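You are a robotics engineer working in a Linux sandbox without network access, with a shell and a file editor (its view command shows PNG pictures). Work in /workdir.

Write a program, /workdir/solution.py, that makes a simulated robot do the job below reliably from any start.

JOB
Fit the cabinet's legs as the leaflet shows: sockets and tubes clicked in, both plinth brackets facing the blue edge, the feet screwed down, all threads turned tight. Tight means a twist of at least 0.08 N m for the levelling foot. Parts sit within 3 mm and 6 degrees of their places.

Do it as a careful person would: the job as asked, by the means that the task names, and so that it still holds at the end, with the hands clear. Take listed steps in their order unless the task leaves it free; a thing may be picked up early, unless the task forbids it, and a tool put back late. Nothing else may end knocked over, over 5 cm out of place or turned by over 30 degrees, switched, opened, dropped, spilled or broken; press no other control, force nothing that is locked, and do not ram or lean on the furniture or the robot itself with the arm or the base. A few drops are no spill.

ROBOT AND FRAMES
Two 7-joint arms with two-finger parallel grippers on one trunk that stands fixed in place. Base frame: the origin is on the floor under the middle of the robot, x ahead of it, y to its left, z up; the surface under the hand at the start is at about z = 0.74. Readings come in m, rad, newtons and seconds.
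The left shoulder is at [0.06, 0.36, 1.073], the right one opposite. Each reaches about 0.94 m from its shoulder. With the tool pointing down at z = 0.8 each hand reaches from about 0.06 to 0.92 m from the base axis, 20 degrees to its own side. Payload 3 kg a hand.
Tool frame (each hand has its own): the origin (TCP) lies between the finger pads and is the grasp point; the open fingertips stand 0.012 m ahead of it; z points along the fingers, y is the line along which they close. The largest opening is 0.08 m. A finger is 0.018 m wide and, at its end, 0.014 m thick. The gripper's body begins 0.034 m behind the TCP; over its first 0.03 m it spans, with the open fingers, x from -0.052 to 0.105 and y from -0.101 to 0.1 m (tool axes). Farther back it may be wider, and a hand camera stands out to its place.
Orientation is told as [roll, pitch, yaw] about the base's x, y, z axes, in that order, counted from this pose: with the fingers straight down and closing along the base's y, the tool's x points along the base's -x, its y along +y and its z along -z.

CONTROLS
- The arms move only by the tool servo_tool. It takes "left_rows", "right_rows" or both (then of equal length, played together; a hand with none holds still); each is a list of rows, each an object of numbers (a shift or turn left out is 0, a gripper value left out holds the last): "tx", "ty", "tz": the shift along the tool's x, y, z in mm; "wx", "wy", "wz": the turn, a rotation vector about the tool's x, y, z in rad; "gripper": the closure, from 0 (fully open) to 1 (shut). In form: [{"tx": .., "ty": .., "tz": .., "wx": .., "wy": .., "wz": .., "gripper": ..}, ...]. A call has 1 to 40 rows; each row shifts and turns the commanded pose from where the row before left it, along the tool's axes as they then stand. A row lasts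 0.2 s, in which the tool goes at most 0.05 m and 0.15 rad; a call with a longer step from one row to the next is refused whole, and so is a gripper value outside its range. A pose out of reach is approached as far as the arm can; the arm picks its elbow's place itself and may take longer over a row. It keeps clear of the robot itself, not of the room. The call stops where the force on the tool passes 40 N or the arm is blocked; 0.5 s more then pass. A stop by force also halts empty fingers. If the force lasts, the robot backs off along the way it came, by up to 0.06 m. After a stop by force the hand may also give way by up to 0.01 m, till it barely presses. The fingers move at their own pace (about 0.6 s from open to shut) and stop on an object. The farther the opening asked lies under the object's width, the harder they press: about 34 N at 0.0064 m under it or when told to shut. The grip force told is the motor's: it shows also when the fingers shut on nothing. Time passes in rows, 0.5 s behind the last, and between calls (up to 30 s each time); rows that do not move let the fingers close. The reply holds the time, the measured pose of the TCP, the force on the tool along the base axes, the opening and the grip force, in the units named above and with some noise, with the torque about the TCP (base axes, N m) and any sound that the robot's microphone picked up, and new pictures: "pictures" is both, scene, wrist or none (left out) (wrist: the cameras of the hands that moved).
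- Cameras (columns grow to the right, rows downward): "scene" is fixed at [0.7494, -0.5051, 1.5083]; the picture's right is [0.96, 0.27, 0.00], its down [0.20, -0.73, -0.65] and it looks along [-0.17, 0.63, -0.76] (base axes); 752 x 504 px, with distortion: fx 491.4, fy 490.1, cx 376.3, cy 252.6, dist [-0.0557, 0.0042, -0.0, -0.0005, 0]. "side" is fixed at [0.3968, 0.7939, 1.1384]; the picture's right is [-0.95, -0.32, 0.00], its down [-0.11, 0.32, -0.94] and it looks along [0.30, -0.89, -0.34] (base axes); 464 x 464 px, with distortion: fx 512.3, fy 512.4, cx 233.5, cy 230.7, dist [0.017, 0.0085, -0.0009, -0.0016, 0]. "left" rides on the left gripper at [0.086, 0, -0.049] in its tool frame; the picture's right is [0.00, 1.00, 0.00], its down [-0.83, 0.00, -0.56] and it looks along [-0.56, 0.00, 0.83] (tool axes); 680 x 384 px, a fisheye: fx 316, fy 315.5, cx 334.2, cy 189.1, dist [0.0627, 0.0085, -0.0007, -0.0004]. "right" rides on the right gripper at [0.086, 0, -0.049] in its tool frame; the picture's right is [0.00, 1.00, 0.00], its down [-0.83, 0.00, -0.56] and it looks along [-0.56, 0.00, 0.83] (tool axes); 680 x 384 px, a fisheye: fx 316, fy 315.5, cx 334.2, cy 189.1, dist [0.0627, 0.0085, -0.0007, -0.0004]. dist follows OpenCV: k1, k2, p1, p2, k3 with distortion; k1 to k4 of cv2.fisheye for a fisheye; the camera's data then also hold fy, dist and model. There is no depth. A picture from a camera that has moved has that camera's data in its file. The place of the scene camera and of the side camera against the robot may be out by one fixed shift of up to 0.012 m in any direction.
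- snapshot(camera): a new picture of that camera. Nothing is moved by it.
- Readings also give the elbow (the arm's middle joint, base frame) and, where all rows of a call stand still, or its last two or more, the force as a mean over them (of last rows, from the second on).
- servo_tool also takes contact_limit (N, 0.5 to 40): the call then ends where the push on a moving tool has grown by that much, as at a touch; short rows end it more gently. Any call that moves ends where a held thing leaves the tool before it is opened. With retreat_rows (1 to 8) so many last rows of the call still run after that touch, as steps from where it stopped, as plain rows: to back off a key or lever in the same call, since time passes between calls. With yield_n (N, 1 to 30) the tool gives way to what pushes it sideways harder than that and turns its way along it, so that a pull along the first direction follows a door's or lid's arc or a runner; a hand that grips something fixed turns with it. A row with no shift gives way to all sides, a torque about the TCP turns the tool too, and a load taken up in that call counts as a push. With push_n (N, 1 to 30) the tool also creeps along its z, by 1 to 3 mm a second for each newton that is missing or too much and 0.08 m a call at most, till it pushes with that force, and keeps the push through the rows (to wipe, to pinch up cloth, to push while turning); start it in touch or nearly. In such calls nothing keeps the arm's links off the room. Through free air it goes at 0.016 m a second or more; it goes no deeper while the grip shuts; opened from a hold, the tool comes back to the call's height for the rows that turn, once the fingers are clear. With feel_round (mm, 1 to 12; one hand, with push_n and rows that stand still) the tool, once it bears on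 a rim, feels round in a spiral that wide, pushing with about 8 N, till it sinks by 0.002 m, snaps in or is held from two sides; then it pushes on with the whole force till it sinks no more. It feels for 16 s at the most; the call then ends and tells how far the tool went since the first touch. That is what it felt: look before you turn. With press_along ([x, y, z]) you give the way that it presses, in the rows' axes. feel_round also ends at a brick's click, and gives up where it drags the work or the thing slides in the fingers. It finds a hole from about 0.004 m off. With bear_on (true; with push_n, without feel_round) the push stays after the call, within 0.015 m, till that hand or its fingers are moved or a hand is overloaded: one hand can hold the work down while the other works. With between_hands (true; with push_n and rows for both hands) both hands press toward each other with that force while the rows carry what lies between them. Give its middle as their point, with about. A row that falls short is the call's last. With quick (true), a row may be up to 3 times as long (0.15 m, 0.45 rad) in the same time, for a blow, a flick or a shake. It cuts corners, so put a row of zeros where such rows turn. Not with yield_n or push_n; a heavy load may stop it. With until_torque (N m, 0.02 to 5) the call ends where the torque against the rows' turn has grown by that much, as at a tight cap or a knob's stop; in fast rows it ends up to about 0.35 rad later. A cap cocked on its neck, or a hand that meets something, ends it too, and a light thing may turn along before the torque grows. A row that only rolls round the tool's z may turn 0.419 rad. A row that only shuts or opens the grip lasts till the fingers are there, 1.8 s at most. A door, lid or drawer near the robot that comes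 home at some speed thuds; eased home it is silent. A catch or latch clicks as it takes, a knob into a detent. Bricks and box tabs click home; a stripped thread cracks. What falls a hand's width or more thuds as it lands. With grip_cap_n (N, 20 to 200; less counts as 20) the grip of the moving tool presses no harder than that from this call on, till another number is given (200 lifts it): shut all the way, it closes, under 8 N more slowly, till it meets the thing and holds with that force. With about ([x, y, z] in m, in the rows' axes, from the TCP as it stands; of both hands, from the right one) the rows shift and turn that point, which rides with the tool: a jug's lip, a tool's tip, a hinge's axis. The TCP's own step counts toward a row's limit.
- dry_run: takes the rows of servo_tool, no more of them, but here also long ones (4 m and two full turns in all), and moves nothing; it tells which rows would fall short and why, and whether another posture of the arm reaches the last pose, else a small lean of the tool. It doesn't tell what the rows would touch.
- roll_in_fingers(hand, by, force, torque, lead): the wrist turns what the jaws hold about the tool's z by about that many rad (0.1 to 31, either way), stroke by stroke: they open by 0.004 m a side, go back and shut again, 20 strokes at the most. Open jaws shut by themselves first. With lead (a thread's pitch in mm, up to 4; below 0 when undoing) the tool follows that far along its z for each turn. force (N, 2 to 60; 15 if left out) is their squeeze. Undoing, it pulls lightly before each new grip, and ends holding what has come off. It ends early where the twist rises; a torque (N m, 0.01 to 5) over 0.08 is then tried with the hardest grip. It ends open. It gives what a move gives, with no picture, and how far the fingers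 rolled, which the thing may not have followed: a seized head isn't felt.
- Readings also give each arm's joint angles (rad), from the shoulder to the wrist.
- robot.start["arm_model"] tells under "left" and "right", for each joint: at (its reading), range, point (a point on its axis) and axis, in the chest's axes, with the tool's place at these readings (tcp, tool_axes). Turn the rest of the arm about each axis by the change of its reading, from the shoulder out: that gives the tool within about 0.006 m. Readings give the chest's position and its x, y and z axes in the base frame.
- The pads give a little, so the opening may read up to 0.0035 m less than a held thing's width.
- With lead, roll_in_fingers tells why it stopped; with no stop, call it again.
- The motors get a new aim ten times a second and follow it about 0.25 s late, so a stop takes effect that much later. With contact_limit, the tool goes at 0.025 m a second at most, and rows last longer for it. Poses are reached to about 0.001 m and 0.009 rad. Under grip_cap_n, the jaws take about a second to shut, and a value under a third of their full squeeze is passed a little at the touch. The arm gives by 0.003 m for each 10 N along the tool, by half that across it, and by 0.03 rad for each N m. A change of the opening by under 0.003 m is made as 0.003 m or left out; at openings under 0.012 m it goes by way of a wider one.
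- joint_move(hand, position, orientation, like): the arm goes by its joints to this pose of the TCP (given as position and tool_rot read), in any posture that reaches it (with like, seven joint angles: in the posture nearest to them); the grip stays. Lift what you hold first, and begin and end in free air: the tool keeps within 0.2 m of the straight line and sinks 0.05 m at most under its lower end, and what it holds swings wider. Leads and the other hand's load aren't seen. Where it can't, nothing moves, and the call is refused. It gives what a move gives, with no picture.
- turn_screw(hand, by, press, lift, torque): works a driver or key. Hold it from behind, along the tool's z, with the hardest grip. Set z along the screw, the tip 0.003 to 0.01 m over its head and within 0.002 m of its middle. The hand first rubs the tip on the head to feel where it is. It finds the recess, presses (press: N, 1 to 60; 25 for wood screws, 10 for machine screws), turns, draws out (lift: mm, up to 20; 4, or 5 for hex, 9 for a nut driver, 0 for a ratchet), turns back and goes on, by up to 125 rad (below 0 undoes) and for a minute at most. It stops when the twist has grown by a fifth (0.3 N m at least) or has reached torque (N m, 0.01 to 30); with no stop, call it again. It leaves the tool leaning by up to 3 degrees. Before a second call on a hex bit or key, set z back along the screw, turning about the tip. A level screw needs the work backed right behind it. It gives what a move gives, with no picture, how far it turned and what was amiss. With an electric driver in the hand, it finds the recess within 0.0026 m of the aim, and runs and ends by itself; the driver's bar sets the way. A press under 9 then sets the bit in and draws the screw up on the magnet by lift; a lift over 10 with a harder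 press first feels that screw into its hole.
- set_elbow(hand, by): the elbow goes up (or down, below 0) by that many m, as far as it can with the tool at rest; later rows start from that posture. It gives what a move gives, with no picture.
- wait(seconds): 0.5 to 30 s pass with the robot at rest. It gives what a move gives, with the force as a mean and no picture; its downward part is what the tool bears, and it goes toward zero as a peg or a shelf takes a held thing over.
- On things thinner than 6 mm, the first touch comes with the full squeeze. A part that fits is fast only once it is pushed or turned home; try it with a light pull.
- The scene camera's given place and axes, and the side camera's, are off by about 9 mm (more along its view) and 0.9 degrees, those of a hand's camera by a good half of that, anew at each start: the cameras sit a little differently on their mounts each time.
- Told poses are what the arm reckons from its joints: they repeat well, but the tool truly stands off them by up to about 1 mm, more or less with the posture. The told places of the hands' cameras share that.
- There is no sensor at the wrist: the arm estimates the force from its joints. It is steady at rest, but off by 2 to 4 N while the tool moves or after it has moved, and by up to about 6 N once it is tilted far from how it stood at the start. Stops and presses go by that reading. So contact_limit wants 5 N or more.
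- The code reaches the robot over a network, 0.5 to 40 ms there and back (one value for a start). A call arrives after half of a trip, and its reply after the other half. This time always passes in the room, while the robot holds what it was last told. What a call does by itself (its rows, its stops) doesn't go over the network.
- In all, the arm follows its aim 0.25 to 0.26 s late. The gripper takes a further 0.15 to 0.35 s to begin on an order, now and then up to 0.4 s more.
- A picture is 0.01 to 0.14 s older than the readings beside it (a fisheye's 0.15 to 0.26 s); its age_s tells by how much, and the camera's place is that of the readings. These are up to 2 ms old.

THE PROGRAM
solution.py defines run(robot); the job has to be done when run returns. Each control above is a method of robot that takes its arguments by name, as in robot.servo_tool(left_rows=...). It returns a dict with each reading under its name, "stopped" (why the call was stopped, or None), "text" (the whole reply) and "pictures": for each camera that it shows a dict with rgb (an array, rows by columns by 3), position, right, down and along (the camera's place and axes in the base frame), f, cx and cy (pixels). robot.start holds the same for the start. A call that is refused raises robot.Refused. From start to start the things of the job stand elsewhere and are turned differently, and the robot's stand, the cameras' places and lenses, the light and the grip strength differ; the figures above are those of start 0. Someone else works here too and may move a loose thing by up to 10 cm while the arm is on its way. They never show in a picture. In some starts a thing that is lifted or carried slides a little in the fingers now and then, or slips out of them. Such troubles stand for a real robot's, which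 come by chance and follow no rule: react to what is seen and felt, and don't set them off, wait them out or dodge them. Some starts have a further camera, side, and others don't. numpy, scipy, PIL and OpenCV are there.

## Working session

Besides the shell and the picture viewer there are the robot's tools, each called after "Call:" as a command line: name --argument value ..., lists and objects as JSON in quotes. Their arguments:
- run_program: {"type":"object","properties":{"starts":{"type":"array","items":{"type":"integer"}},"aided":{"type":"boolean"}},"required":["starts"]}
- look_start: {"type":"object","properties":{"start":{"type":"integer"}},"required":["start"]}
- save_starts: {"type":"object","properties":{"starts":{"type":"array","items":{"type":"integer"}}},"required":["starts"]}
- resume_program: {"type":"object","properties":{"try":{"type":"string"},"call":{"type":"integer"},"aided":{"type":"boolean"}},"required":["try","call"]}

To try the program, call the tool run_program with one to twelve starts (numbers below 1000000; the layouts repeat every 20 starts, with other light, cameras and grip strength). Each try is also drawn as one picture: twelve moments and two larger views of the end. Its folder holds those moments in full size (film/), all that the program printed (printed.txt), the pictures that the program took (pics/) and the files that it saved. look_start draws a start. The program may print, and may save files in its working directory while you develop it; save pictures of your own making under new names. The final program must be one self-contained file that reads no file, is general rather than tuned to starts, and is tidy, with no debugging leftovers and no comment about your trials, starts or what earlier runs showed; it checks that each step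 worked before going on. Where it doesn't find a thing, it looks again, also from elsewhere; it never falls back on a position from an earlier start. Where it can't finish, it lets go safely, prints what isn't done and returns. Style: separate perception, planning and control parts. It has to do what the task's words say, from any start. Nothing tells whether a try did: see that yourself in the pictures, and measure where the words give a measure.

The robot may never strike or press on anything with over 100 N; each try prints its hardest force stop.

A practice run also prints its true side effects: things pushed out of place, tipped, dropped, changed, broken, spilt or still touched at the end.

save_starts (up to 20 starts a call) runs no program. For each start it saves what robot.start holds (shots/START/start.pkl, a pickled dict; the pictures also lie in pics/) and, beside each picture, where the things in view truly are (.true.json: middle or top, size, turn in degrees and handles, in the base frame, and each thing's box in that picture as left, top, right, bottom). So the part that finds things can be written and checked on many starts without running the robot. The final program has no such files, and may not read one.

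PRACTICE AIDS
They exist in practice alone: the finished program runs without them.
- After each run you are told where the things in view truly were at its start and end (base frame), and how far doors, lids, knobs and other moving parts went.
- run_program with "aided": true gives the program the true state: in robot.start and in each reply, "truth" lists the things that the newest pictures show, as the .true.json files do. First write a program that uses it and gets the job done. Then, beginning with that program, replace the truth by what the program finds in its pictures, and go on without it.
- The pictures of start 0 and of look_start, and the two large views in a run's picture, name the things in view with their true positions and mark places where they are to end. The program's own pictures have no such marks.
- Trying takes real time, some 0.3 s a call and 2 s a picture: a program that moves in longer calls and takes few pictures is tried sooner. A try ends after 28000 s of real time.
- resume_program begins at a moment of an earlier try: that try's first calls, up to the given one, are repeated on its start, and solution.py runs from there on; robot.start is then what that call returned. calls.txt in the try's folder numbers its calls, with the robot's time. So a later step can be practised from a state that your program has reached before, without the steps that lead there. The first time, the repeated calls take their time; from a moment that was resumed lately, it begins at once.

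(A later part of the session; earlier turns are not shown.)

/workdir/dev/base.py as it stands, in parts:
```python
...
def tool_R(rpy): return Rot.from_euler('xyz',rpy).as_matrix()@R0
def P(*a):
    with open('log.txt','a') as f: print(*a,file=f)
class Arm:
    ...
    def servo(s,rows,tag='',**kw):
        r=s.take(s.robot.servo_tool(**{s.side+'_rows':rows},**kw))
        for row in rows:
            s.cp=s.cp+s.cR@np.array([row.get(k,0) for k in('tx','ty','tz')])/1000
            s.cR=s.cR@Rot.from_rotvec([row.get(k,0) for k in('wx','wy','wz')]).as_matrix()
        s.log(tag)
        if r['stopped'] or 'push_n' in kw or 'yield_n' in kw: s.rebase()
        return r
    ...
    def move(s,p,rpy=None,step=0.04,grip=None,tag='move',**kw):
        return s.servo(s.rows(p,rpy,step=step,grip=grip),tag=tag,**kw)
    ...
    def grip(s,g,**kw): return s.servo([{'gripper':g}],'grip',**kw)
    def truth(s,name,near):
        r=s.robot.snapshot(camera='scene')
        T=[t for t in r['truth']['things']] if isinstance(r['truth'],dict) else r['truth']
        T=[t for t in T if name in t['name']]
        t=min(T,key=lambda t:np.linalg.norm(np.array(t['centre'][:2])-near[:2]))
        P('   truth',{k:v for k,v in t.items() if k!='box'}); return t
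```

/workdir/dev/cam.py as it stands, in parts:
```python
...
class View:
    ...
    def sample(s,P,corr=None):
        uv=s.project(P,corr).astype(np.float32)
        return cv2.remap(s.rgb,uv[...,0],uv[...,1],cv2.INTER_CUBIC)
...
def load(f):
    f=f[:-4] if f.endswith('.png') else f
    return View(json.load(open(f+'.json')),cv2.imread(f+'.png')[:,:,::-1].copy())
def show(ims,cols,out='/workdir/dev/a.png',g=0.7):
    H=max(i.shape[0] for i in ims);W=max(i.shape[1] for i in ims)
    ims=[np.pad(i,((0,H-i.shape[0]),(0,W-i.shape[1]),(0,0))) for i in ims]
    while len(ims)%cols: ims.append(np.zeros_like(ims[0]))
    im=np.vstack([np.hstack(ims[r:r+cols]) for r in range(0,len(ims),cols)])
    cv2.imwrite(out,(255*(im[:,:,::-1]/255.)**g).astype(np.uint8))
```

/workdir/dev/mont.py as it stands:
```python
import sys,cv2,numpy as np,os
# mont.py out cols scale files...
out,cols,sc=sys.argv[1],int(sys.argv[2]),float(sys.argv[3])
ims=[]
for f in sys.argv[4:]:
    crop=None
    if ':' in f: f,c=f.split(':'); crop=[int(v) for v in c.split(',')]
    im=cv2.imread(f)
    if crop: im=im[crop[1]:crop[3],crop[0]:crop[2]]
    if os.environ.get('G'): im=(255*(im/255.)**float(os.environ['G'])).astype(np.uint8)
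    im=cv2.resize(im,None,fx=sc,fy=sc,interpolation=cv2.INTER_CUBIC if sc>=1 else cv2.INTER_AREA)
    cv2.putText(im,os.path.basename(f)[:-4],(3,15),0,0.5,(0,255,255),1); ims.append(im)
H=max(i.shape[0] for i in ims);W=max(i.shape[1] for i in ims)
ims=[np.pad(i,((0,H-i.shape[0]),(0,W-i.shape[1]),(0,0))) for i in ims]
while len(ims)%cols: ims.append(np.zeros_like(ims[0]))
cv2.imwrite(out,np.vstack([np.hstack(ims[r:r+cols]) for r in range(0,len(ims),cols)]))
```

View /workdir/dev/a.png

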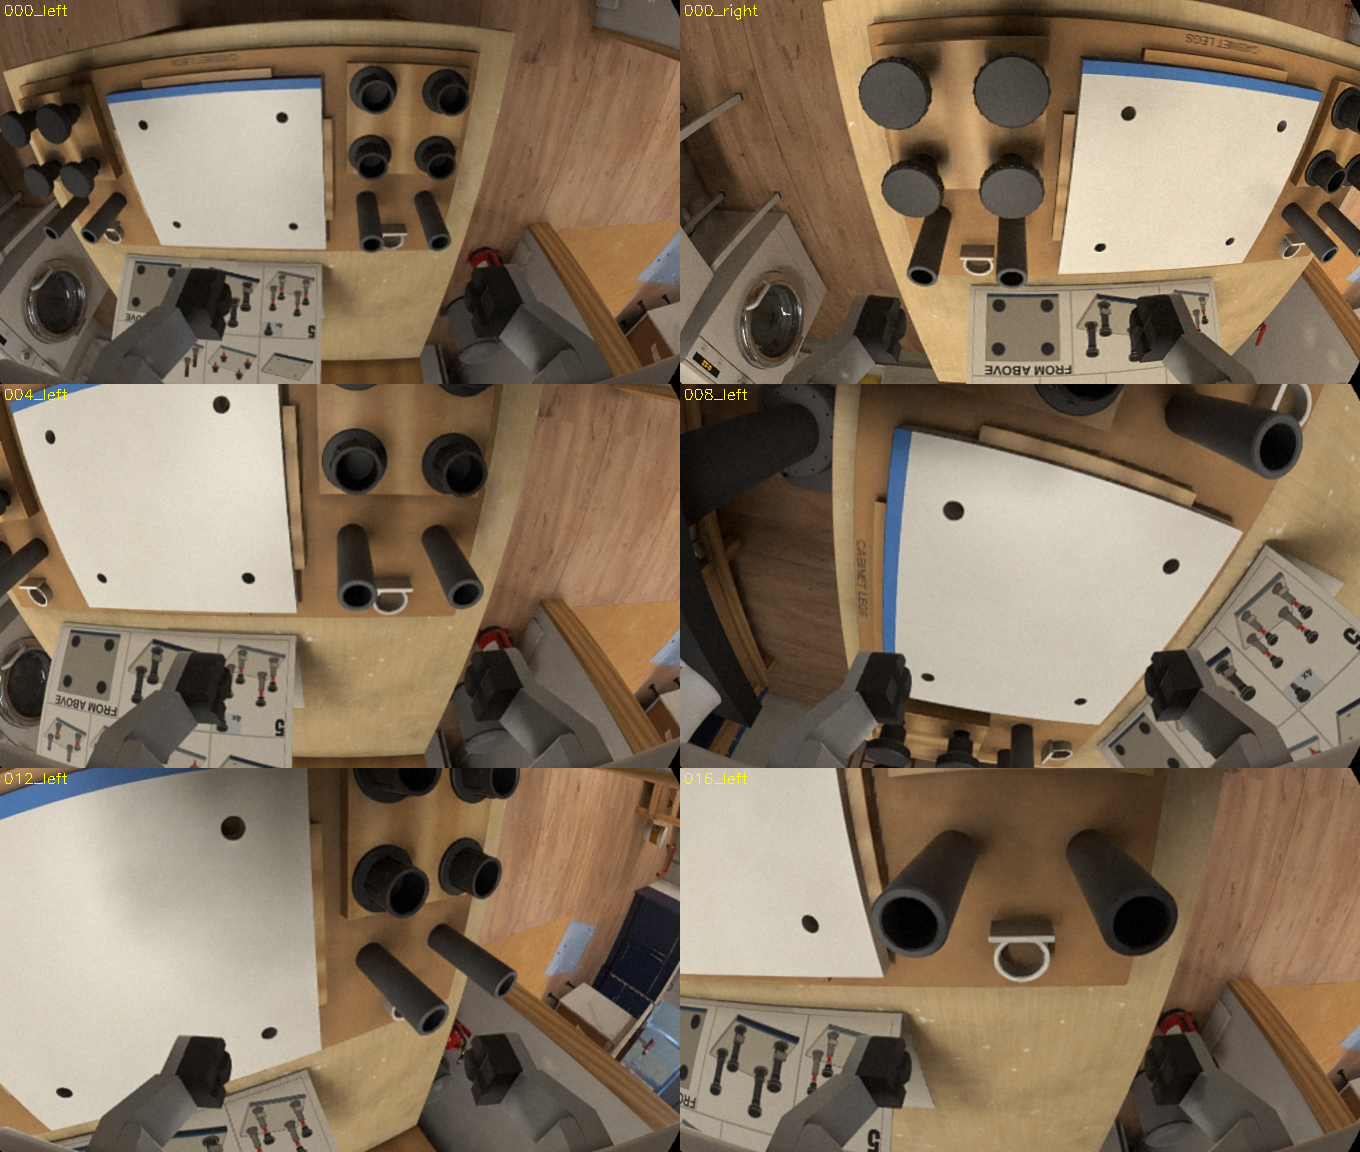

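```bash
cd /workdir; G=0.7 python3 dev/mont.py dev/a.png 2 1 runs/005_start0/pics/008_left.png runs/005_start0/pics/009_left.png runs/006_start0/pics/044_*t.png runs/006_start0/pics/047_*t.png runs/007_start0/pics/094_*t.png runs/007_start0/pics/127_*t.png runs/007_start0/pics/138_*t.png runs/007_start0/pics/162_*t.png; ls runs/007_start0/pics/*.png | wc -l
```

```text
20
```

View /workdir/dev/a.png

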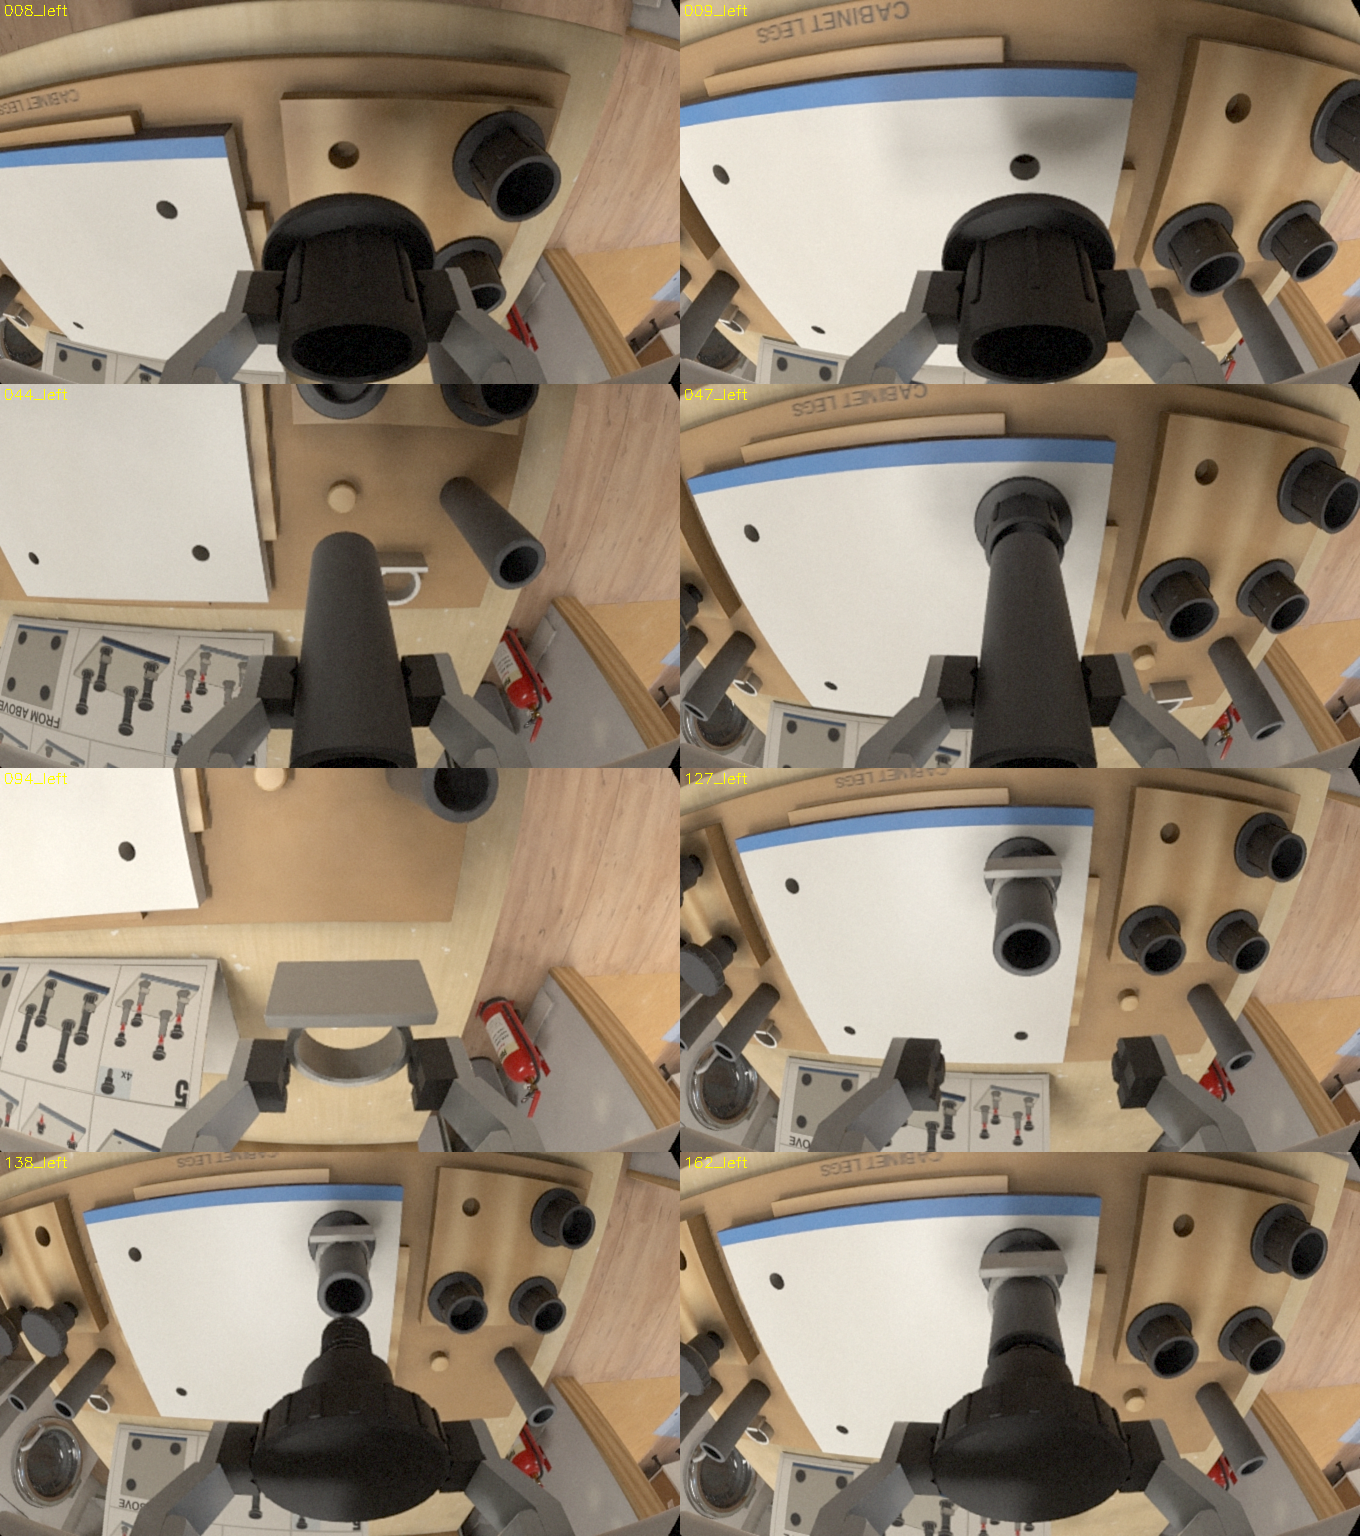

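```bash
cd /workdir; python3 -c "
import pickle,numpy as np
d=pickle.load(open('shots/0/start.pkl','rb'))
for s in('left','right'):
    m=d['arm_model'][s]
    print(s,m.keys() if isinstance(m,dict) else type(m))
    print(m)
"; cat > /tmp/exp.py <<'E'

def run(robot):
    L=Arm(robot,'left');R=Arm(robot,'right'); Z=[0,0,0]
    def go(A,p,rpy):
        rows=A.rows(p,rpy)
        for i in range(0,len(rows),38): A.servo(rows[i:i+38]+[{}]*2)
    go(R,[0.5,-0.3,1.08],Z)
    go(L,[0.6,0.12,1.05],Z)
    for tilt,p in((0.95,[0.6,-0.12,1.13]),):
        go(R,p,[0,-tilt,np.pi/2])
        for yaw,g in((0,0),(0,0.6),(-np.pi/2,0),(-np.pi/2,0.6),(np.pi/2,0.6),(-np.pi/4,0.6),(-2.6,0.6)):
            go(L,[0.6,0.12,1.05],[0,0,yaw]); L.grip(g); L.servo([{}]*2,pictures='both'); robot.snapshot(camera='right'); robot.snapshot(camera='side')
    go(R,[0.5,-0.45,1.08],Z)
    go(L,[0.54,0.263,0.95],Z); L.grip(0.2); L.move([0.54,0.263,0.794],step=0.02); L.grip(1); L.move([0.54,0.263,0.86],step=0.02); L.move([0.575,0.15,0.86]); L.move([0.575,0.15,0.812],step=0.01)
    L.servo([{}]*3,push_n=8,feel_round=4)
    try: L.servo([{}]*10,push_n=30,yield_n=3)
    except robot.Refused as e: P('refused',e)
    L.servo([{}]*3)
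    L.grip(0.2); L.truth('socket',np.array([.575,.15]))
E
cat dev/base.py /tmp/exp.py > solution.py
```

```text
left dict_keys(['at', 'range', 'point', 'axis', 'slides', 'tcp', 'tool_axes'])
{'at': [0.1419, -0.24923, 0.14521, 2.27975, 0.03997, 1.10916, 0.26512], 'range': [[-2.86234, 2.86234], [-1.72788, 1.72788], [-2.86234, 2.86234], [0.10472, 3.03687], [-2.86234, 2.86234], [-0.57596, 3.12414], [-3.64774, 2.07694]], 'point': [[0.06, 0.36, 0.0], [0.06, 0.36, 0.0], [-0.0172, 0.371, 0.3062], [0.0595, 0.348, 0.3264], [0.4258, 0.2452, 0.229], [0.4258, 0.2452, 0.229], [0.5107, 0.2222, 0.122]], 'axis': [[0.0, 0.0, -1.0], [0.1414, 0.99, 0.0], [0.2442, -0.0349, -0.9691], [0.2788, 0.9597, 0.0357], [-0.864, 0.2344, 0.4457], [0.2618, 0.9651, 0.0], [0.0003, -0.0001, 1.0]], 'slides': [False, False, False, False, False, False, False], 'tcp': [0.5107, 0.2222, 0.022], 'tool_axes': [[-1.0, -0.0002, 0.0003], [-0.0002, 1.0, 0.0001], [-0.0003, 0.0001, -1.0]]}
right dict_keys(['at', 'range', 'point', 'axis', 'slides', 'tcp', 'tool_axes'])
{'at': [0.29287, 0.04695, 0.08727, 2.17939, -0.00611, 0.91246, 0.3831], 'range': [[-2.86234, 2.86234], [-1.72788, 1.72788], [-2.86234, 2.86234], [0.10472, 3.03687], [-2.86234, 2.86234], [-0.57596, 3.12414], [-3.64774, 2.07694]], 'point': [[0.06, -0.36, 0.0], [0.06, -0.36, 0.0], [0.0742, -0.3557, 0.3157], [0.1507, -0.3251, 0.3118], [0.4799, -0.1929, 0.1432], [0.4799, -0.1929, 0.1432], [0.5618, -0.1599, 0.0364]], 'axis': [[0.0, 0.0, 1.0], [-0.2887, 0.9574, 0.0], [0.045, 0.0136, 0.9989], [-0.371, 0.9286, 0.0041], [0.7353, 0.2965, -0.6095], [-0.3745, 0.9272, -0.0008], [0.003, 0.0004, -1.0]], 'slides': [False, False, False, False, False, False, False], 'tcp': [0.5621, -0.1598, -0.0636], 'tool_axes': [[-1.0, -0.0007, -0.003], [-0.0007, 1.0, 0.0004], [0.003, 0.0004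, -1.0]]}
```

Call:
run_program --starts '[0]' --aided true

```text
start 0: the program ran to its end; ended at 71 s after 51 calls; force stops 0; side effects: none; picture: runs/011_start0/film.png
truly, at the start (base frame, m): plinth bracket middle [0.788, 0.308, 0.77], turned -90.0 degrees; plinth bracket middle [0.788, -0.208, 0.77], turned -90.0 degrees; leg socket middle [0.54, 0.263, 0.783], turned -90.0 degrees; leg socket middle [0.63, 0.263, 0.783], turned -90.0 degrees; leg socket middle [0.54, 0.353, 0.783], turned -90.0 degrees; leg socket middle [0.63, 0.353, 0.783], turned -90.0 degrees; leg tube middle [0.715, 0.263, 0.808], turned -90.0 degrees; leg tube middle [0.715, 0.353, 0.808], turned -90.0 degrees; leg tube middle [0.715, -0.163, 0.808], turned -90.0 degrees; leg tube middle [0.715, -0.253, 0.808], turned -90.0 degrees; levelling foot middle [0.54, -0.163, 0.796], turned -90.0 degrees; levelling foot middle [0.63, -0.163, 0.796], turned -90.0 degrees; levelling foot middle [0.54, -0.253, 0.796], turned -90.0 degrees; levelling foot middle [0.63, -0.253, 0.796], turned -90.0 degrees; cabinet floor panel middle [0.665, 0.05, 0.767], turned -90.0 degrees; cabinet legs board middle [0.66, 0.05, 0.76], turned -90.0 degrees
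truly, at the end (base frame, m): plinth bracket middle [0.788, 0.308, 0.77], turned -90.0 degrees; plinth bracket middle [0.788, -0.208, 0.77], turned -90.0 degrees; leg socket middle [0.575, 0.149, 0.787], turned -90.0 degrees; leg socket middle [0.63, 0.263, 0.783], turned -90.0 degrees; leg socket middle [0.54, 0.353, 0.783], turned -90.0 degrees; leg socket middle [0.63, 0.353, 0.783], turned -90.0 degrees; leg tube middle [0.715, 0.263, 0.808], turned -90.0 degrees; leg tube middle [0.715, 0.353, 0.808], turned -90.0 degrees; leg tube middle [0.715, -0.163, 0.808], turned -90.0 degrees; leg tube middle [0.715, -0.253, 0.808], turned -90.0 degrees; levelling foot middle [0.54, -0.163, 0.796], turned -90.0 degrees; levelling foot middle [0.63, -0.163, 0.796], turned -90.0 degrees; levelling foot middle [0.54, -0.253, 0.796], turned -90.0 degrees; levelling foot middle [0.63, -0.253, 0.796], turned -90.0 degrees; cabinet legs board middle [0.66, 0.05, 0.76], turned -90.0 degrees; cabinet floor panel middle [0.665, 0.05, 0.767], turned -90.0 degrees
```

```bash
cd /workdir; tail -8 runs/011_start0/log.txt | cut -c1-330; cd runs/011_start0/pics; ls *.png | tr '\n' ' '; f=($(ls *_right.png)); python3 /workdir/dev/mont.py /workdir/dev/a.png 2 1 ${f[1]} ${f[2]} ${f[3]} ${f[4]} ${f[5]} ${f[7]}
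```

```text
move   l 54.7 p=[539.  262.7 859.2] e=[-1.  -0.3 -0.8] r=[0.005 0.    0.002] F=[ 0.4 -0.6 -0.1] Mz=-0.25 g=40.0/34.1  
move   l 55.8 p=[575.  150.1 858.9] e=[ 0.   0.1 -1.1] r=[0.    0.    0.003] F=[0.1 1.4 1.4] Mz=-0.11 g=40.0/34.4  
move   l 57.3 p=[574.4 149.2 811.3] e=[-0.6 -0.8 -0.7] r=[0.    0.    0.003] F=[ 0.1 -1.5 -0.4] Mz=-0.23 g=40.0/33.6  
       l 65.2 p=[575.4 149.4 801.6] e=[  0.4  -0.6 -10.4] r=[0.009 0.007 0.004] F=[0.1 0.8 2.6] Mz=-0.25 g=40.0/34.2 stopped in row 3 (left hand): it sank and bears again, or is held from two sides; the commanded pose is now the measured one ['the left tool went since the first touch: [0.0009, -0.0005, -0.0036]', 'stopped in row
       l 67.7 p=[575.1 149.3 796.9] e=[-0.3 -0.1 -4.7] r=[0.007 0.    0.009] F=[ 0.7  1.9 28.9] Mz=-0.39 g=40.0/34.0  ['heard: snap']
       l 68.8 p=[575.1 149.3 796.9] e=[0. 0. 0.] r=[0.009 0.003 0.01 ] F=[ 1.2  2.  27.3] Mz=-0.3 g=40.0/34.8  
grip   l 70.8 p=[574.8 149.4 796.8] e=[-0.3  0.1 -0.1] r=[0.009 0.003 0.01 ] F=[0.9 0.1 0.2] Mz=-0.15 g=64.0/0.0  
   truth {'name': 'leg socket', 'centre': [0.575, 0.149, 0.787], 'size': [0.058, 0.058, 0.047], 'yaw': -90.0, 'tilt': 0, 'foot_top_z': [0.764, 0.811]}
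000_left.png 000_right.png 000_scene.png 000_side.png 007_left.png 007_scene.png 008_right.png 009_side.png 012_left.png 012_scene.png 013_right.png 014_side.png 017_left.png 017_scene.png 018_right.png 019_side.png 022_left.png 022_scene.png 023_right.png 024_side.png 028_left.png 028_scene.png 029_right.png 030_side.png 034_left.png 034_scene.png 035_right.png 036_side.png 039_left.png 039_scene.png 040_right.png 041_side.png 058_scene.png 
```

View /workdir/dev/a.png

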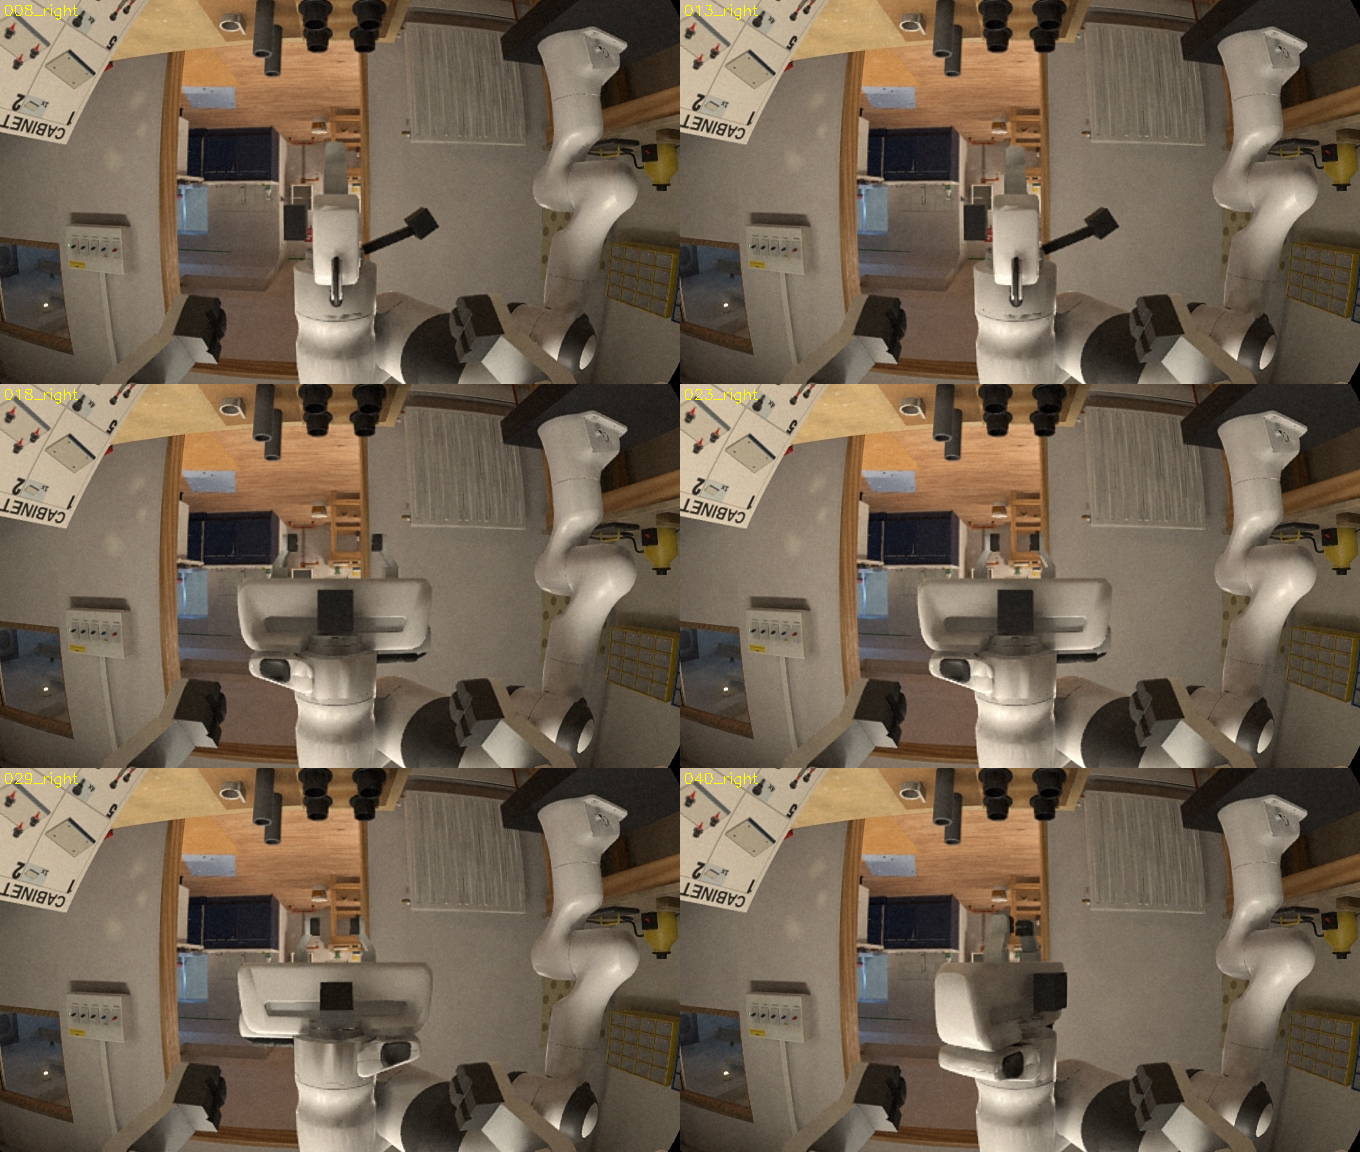

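```bash
cd /workdir; cat > dev/t3.py <<'E'
import sys; sys.path.insert(0,'/workdir/dev')
from cam import *
from base import tool_R
corr=np.r_[-.0021,-.0046,-.0023,0,0,0]
ims=[]
for f,yaw,ax in(('008',0,0),('018',-np.pi/2,1),('029',np.pi/2,1)):
    v=load(f'runs/011_start0/pics/{f}_right.png'); R=tool_R([0,0,yaw]); p=np.array([.6,.12,1.0495])
    a=np.arange(-.13,.13,.0005); z=np.arange(-.30,.03,.0005); Z,A=np.meshgrid(z,a,indexing='ij')
    im=v.sample(p+A[...,None]*R[:,ax]+Z[...,None]*R[:,2],corr).copy()
    im=(255*(im/255)**0.7).astype(np.uint8)
    for t in np.arange(-.12,.121,.02):
        x=int((t+.13)/.0005); cv2.line(im,(x,0),(x,659),(0,255,0),1) if abs(t)<1e-6 else [cv2.circle(im,(x,int((zz+.3)/.0005)),1,(255,0,0),-1) for zz in np.arange(-.3,.03,.02)]; cv2.putText(im,str(round(t*1e3)),(x-10,12),0,.35,(255,255,0))
    for zz in np.arange(-.28,.03,.02): cv2.putText(im,str(round(zz*1e3)),(0,int((zz+.3)/.0005)+4),0,.35,(255,255,0))
    ims.append(im); print(v.c)
show(ims,3,g=1)
E
python3 dev/t3.py
```

```text
[ 0.6008 -0.2093  1.0879]
[ 0.6006 -0.2094  1.0879]
[ 0.6007 -0.2094  1.0879]
```

View /workdir/dev/a.png

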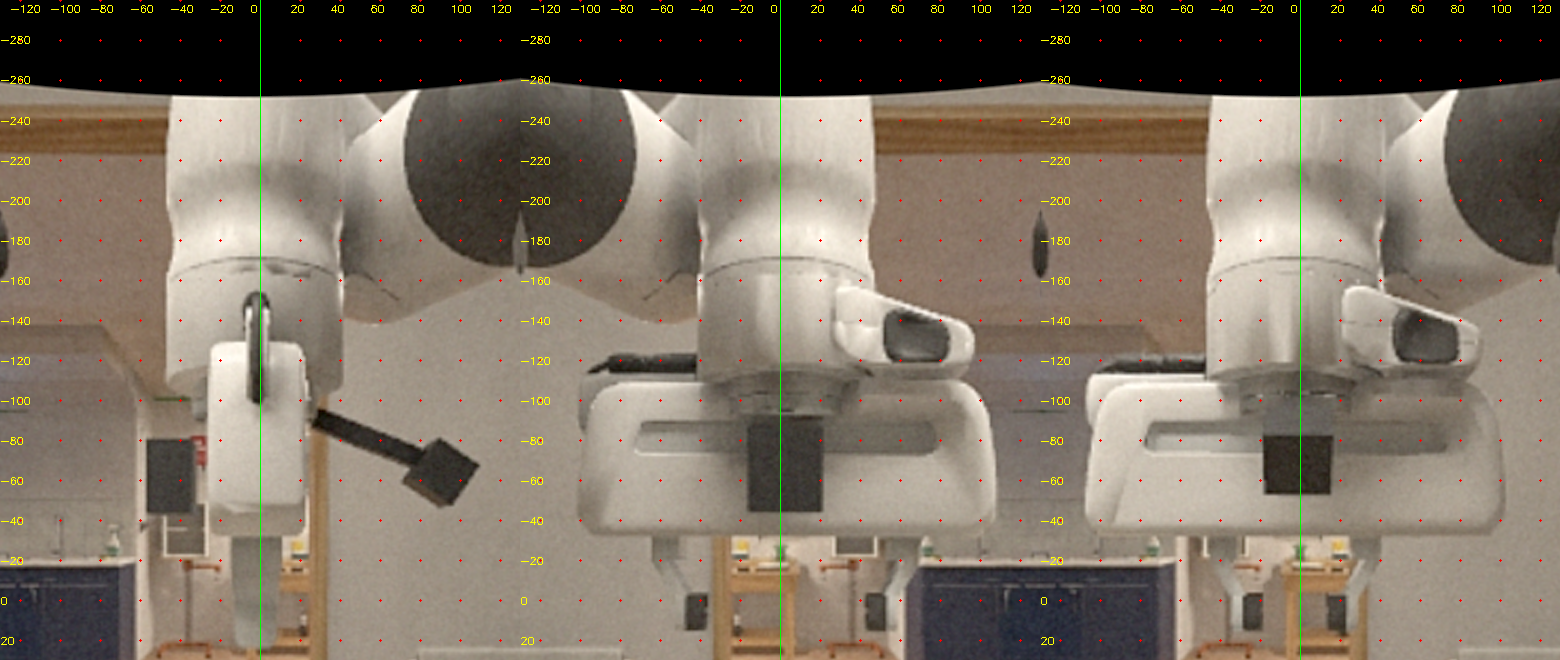

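```bash
cd /workdir; python3 dev/mont.py dev/a.png 4 0.55 $(for i in $(seq 0 19); do echo shots/$i/pics/000_right.png; done)
```

```text
(no output)
```

View /workdir/dev/a.png

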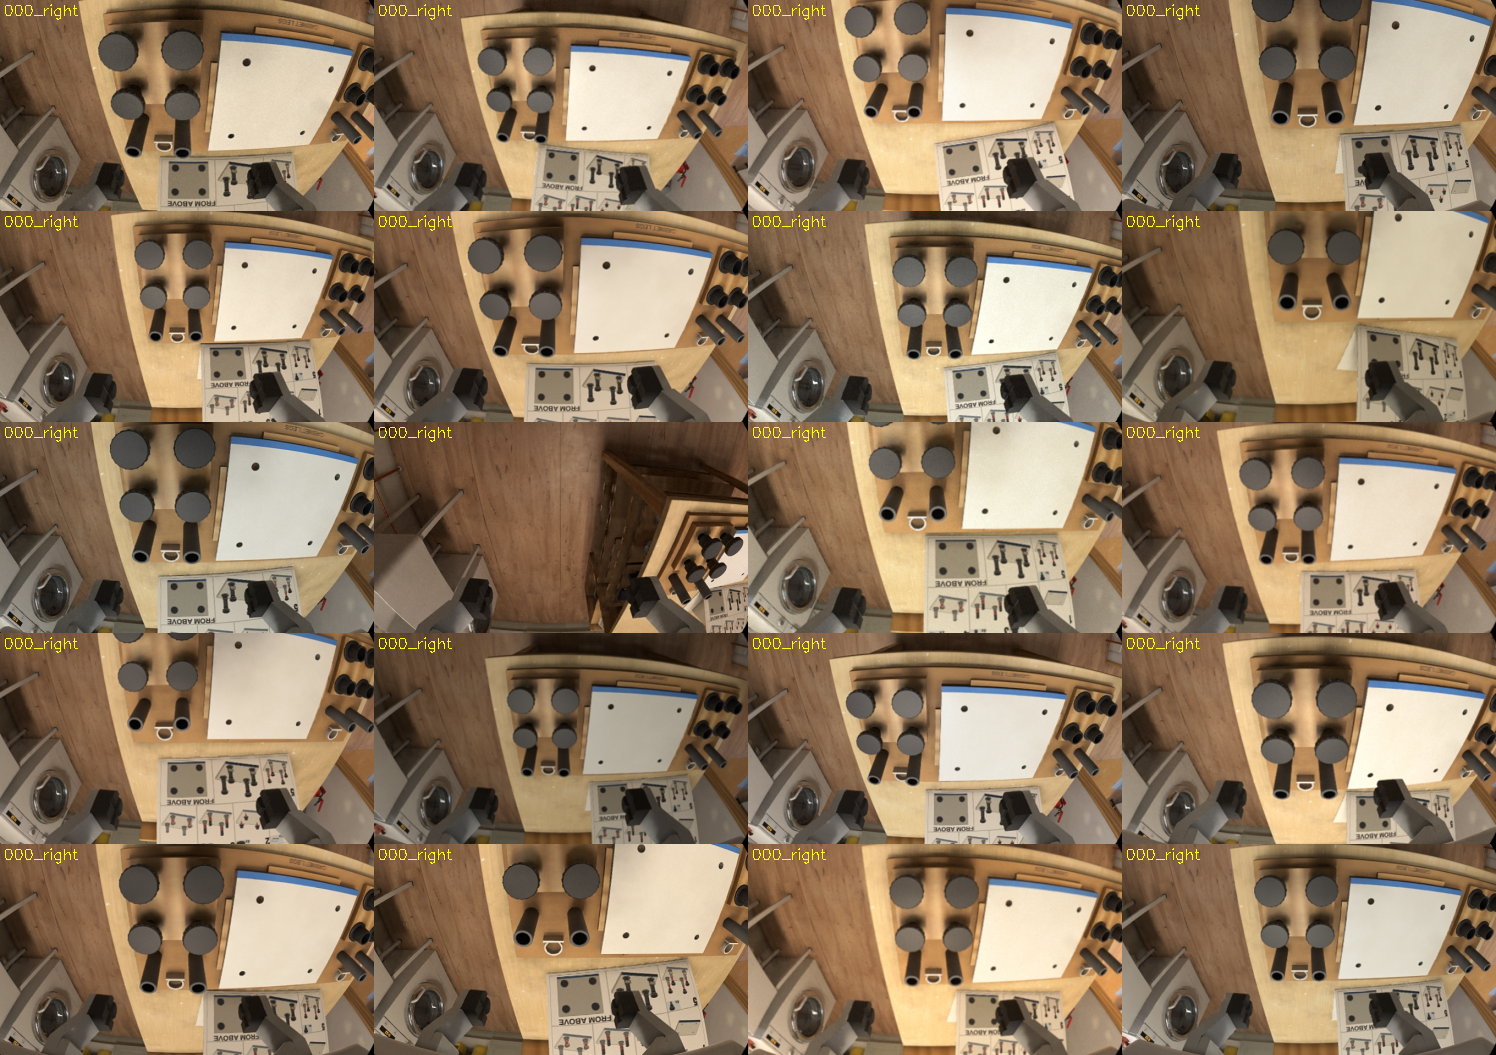

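```bash
mkdir -p /workdir/src; cd /workdir; cat > src/1_models.py <<'E'
"""Fits four legs (socket, tube, plinth bracket, levelling foot) to a cabinet's floor panel.

Sections: models, perception, planning, control, the job. Lengths are in m, angles in rad.
"""
from dataclasses import dataclass, field
from functools import cached_property
from itertools import combinations, product

import cv2
import numpy as np
from scipy import ndimage
from scipy.optimize import least_squares
from scipy.spatial.transform import Rotation

# ======================================================================================
# Models: poses, solids, the parts and the hand
# ======================================================================================

X, Y, Z = np.eye(3)
DOWN = np.diag([-1.0, 1.0, -1.0])  # tool axes with the fingers straight down


class Setback(Exception):
    """A step did not go as planned; look again and try anew."""


def turn(vector):
    return Rotation.from_rotvec(vector).as_matrix()


def unit(v):
    return v / (np.linalg.norm(v, axis=-1, keepdims=True) + 1e-12)


def wrap(angle):
    return (angle + np.pi) % (2 * np.pi) - np.pi


def heading(v):
    return np.arctan2(v[1], v[0])


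def apart(a, b):
    """Horizontal distance of two points."""
    return float(np.hypot(a[0] - b[0], a[1] - b[1]))


def swing(a, b):
    """The least rotation that takes direction a to direction b."""
    axis = np.cross(a, b)
    return turn(unit(axis) * np.arctan2(np.linalg.norm(axis), a @ b))


@dataclass(frozen=True, eq=False)
class Pose:
    p: np.ndarray
    R: np.ndarray = field(default_factory=lambda: np.eye(3))

    def __call__(self, points):
        return points @ self.R.T + self.p

    def __matmul__(self, other):
        return Pose(self(other.p), self.R @ other.R)

    def local(self, points):
        return (points - self.p) @ self.R

    def inverse(self):
        return Pose(-self.p @ self.R, self.R.T)

    def shifted(self, by):
        return Pose(self.p + by, self.R)

    def turned(self, rotation, about):
        return Pose(about + rotation @ (self.p - about), rotation @ self.R)

    @property
    def axis(self):
        return self.R[:, 2]

    @property
    def tilt(self):
        return float(np.arccos(np.clip(self.R[2, 2], -1, 1)))


def slab_span(origin, rays, low, high):
    """Ray lengths at which rays enter and leave the space between two planes."""
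    rays = np.where(np.abs(rays) < 1e-9, 1e-9, rays)
    a, b = (low - origin) / rays, (high - origin) / rays
    return np.minimum(a, b), np.maximum(a, b)


def pipe_span(origin, rays, radius):
    """Ray lengths at which rays enter and leave an endless cylinder about z."""
    a = (rays[:, :2] ** 2).sum(1) + 1e-12
    b = rays[:, :2] @ origin[:2] / a
    square = b * b - (origin[:2] @ origin[:2] - radius ** 2) / a
    root = np.where(square > 0, np.sqrt(np.abs(square)), -np.inf)
    return -b - root, -b + root


@dataclass(frozen=True)
class Drum:
    """A cylinder about z, hollow if it has a bore."""
    low: float
    high: float
    radius: float
    bore: float = 0.0

    def cast(self, origin, rays):
        slab, pipe = slab_span(origin[2], rays[:, 2], self.low, self.high), pipe_span(origin, rays, self.radius)
        enter, leave = np.maximum(slab[0], pipe[0]), np.minimum(slab[1], pipe[1])
        if self.bore:
            hollow = pipe_span(origin, rays, self.bore)
            enter = np.where((hollow[0] < enter) & (enter < hollow[1]), hollow[1], enter)
        return np.where((enter <= leave) & (enter > 0), enter, np.inf)

    def distance(self, points):
        r = np.hypot(points[..., 0], points[..., 1])
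        out = np.maximum(r - self.radius, self.bore - r) if self.bore else r - self.radius
        along = np.maximum(self.low - points[..., 2], points[..., 2] - self.high)
        return np.hypot(np.maximum(out, 0), np.maximum(along, 0)) + np.minimum(np.maximum(out, along), 0)

    def _round(self, radius, step):
        angles = np.linspace(0, 2 * np.pi, max(8, int(2 * np.pi * radius / step)), endpoint=False)
        return np.stack([np.cos(angles), np.sin(angles), 0 * angles], 1)

    def edges(self, eye, step):
        """Points and tangents of the rims and of the side lines as seen from the eye."""
        for radius, z in product({self.radius, self.bore} - {0.0}, {self.low, self.high}):
            out = self._round(radius, min(step, radius / 5))
            yield radius * out + z * Z, np.cross(Z, out)
        heights = np.arange(self.low + step / 2, self.high, step)[:, None]
        spread = np.arccos(min(1.0, self.radius / (np.hypot(*eye[:2]) + 1e-9)))
        for angle in heading(eye) + np.array([-spread, spread]):
            yield self.radius * turn(angle * Z)[:, 0] + heights * Z, np.tile(Z, (len(heights), 1))

    def skin(self, step):
        heights = np.linspace(self.low, self.high, 2 + int((self.high - self.low) / step))
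        return np.vstack([self.radius * self._round(self.radius, step) + z * Z for z in heights])


class Box:
    def __init__(self, x, y, z):
        self.low, self.high = np.sort([x, y, z], axis=1).T

    def cast(self, origin, rays):
        enter, leave = slab_span(origin, rays, self.low, self.high)
        enter, leave = enter.max(1), leave.min(1)
        return np.where((enter <= leave) & (enter > 0), enter, np.inf)

    def distance(self, points):
        out = np.maximum(self.low - points, points - self.high)
        return np.linalg.norm(np.maximum(out, 0), axis=-1) + np.minimum(out.max(-1), 0)

    def edges(self, eye, step):
        for k in range(3):
            marks = np.arange(step / 2, self.high[k] - self.low[k], step)[:, None]
            for corner in self.corners():
                if corner[k] == self.low[k]:
                    yield corner + marks * np.eye(3)[k], np.tile(np.eye(3)[k], (len(marks), 1))

    def corners(self):
        return np.array(list(product(*zip(self.low, self.high))))

    def skin(self, step):
        grid = np.array(list(product(*[np.linspace(a, b, 2 + int((b - a) / step))
                                       for a, b in zip(self.low, self.high)])))
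        return grid[self.distance(grid) > -1e-6]


@dataclass(frozen=True, eq=False)
class Shape:
    """A kind of thing. Its origin is the middle of its lower end as fitted, z its axis."""
    name: str
    solids: tuple
    length: float = 0.0
    seat: float = 0.0      # height of the origin over the panel when fitted
    mouth: float = 0.0     # height over the panel of the rim that it has to pass
    entry: float = 0.0     # how far past that rim it is led before it may be let go
    holds: tuple = ()      # (height, width) of the places to grip; the first is the usual one
    rests: tuple = ()      # tilts at which it lies still on a flat top
    pale: bool = False     # light grey, else dark grey
    round: bool = True

    def cast(self, origin, rays):
        return np.min([solid.cast(origin, rays) for solid in self.solids], axis=0)

    def distance(self, points):
        return np.min([solid.distance(points) for solid in self.solids], axis=0)

    @cached_property
    def skin(self):
        return np.vstack([solid.skin(0.008) for solid in self.solids])


HOLE = Shape("hole", (Drum(-0.0001, 0.0, 0.0075),))
SOCKET = Shape("socket", (Drum(0.0, 0.012, 0.007), Drum(0.012, 0.017, 0.029), Drum(0.017, 0.047, 0.020, 0.0162)),
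               length=0.047, seat=-0.012, mouth=0.0, entry=0.004,
               holds=((0.034, 0.040), (0.0145, 0.058)), rests=(0.50, 1.86, np.pi))
TUBE = Shape("tube", (Drum(0.0, 0.100, 0.016, 0.0113),),
             length=0.100, seat=0.005, mouth=0.035, entry=0.012,
             holds=((0.078, 0.032), (0.050, 0.032)), rests=(0.0, np.pi / 2, np.pi))
BRACKET = Shape("bracket", (Drum(0.0, 0.024, 0.0195, 0.0166), Box((0.017, 0.022), (-0.022, 0.022), (0.0, 0.024))),
                length=0.024, seat=0.035, mouth=0.105, entry=0.015,
                holds=((0.024, 0.039), (0.012, 0.039)), rests=(0.0, np.pi / 2, np.pi), pale=True, round=False)
FOOT = Shape("foot", (Drum(0.0, 0.035, 0.011), Drum(0.035, 0.063, 0.016), Drum(0.063, 0.077, 0.028)),
             length=0.077, seat=0.070, mouth=0.105, entry=0.012,
             holds=((0.069, 0.056), (0.046, 0.032)), rests=(1.31, np.pi))
KIT = {SOCKET: 4, TUBE: 4, BRACKET: 2, FOOT: 4}  # in the leaflet's order

# The panel's origin is the middle of its top; its x axis points to the blue edge.
PANEL_HALF = np.array([0.14, 0.15])
HOLES = np.array([[x, y, 0.0] for x in (0.09, -0.09) for y in (0.10, -0.10)])
PANEL_THICKNESS = 0.018
TABLE_TOP = 0.74
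THREAD_PITCH_MM = 4.0
THREAD_LENGTH = 0.012

WIDEST = 0.08
PALM = (Box((-0.033, 0.033), (-0.103, 0.103), (-0.11, -0.034)),
        Box((-0.055, 0.0), (-0.02, 0.02), (-0.085, -0.041)),
        Box((0.0, 0.108), (-0.018, 0.018), (-0.10, -0.045)),
        Box((-0.05, 0.05), (-0.10, 0.10), (-0.16, -0.11)),
        Box((-0.05, 0.05), (-0.05, 0.05), (-0.27, -0.16)))


def fingers(gap):
    """The fingers' boxes in the tool frame at this opening."""
    steps = ((0.0, 0.014, -0.004, 0.012), (0.005, 0.022, -0.016, -0.004), (0.010, 0.027, -0.034, -0.016))
    return tuple(Box((-0.010, 0.010), (side * (gap / 2 + inner), side * (gap / 2 + outer)), (back, front))
                 for side in (-1, 1) for inner, outer, back, front in steps)


@dataclass(eq=False)
class Part:
    shape: Shape
    pose: Pose

    @property
    def middle(self):
        return self.pose(self.shape.length / 2 * Z)

    @property
    def points(self):
        return self.pose(self.shape.skin)

    def cast(self, eye, rays):
        return self.shape.cast(self.pose.local(eye), rays @ self.pose.R)

    def distance(self, points):
        return self.shape.distance(self.pose.local(points))

    def at(self, pose):
        return Part(self.shape, pose)
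E
cat > dev/t4.py <<'E'
import sys; sys.path.insert(0,'/workdir/dev')
from cam import *
ims=[]
for f in ['shots/2/pics/000_right','shots/13/pics/000_right','shots/18/pics/000_left','runs/004_start0/pics/016_left']:
    v=load(f); im=cv2.GaussianBlur(v.rgb.astype(np.float32),(0,0),1.0)
    m=im.min(2); w=np.median(im[m>np.percentile(m,95)],0); print(w)
    im=im/w
    ch=(im[...,0]-im[...,2])/(im[...,0]+im[...,2]+0.05)
    c=cv2.applyColorMap(np.clip((ch+0.1)/0.6*255,0,255).astype(np.uint8),cv2.COLORMAP_JET)[:,:,::-1]
    b=cv2.applyColorMap(np.clip(im.mean(2)*255,0,255).astype(np.uint8),cv2.COLORMAP_JET)[:,:,::-1]
    ims+=[c,b]
show(ims,2,g=1)
E
python3 dev/t4.py
```

```text
[249.8847  242.65271 226.79242]
[179.63217 172.57845 157.50983]
[254.37418 254.40097 248.56165]
[213.6387  205.13676 188.90738]
```

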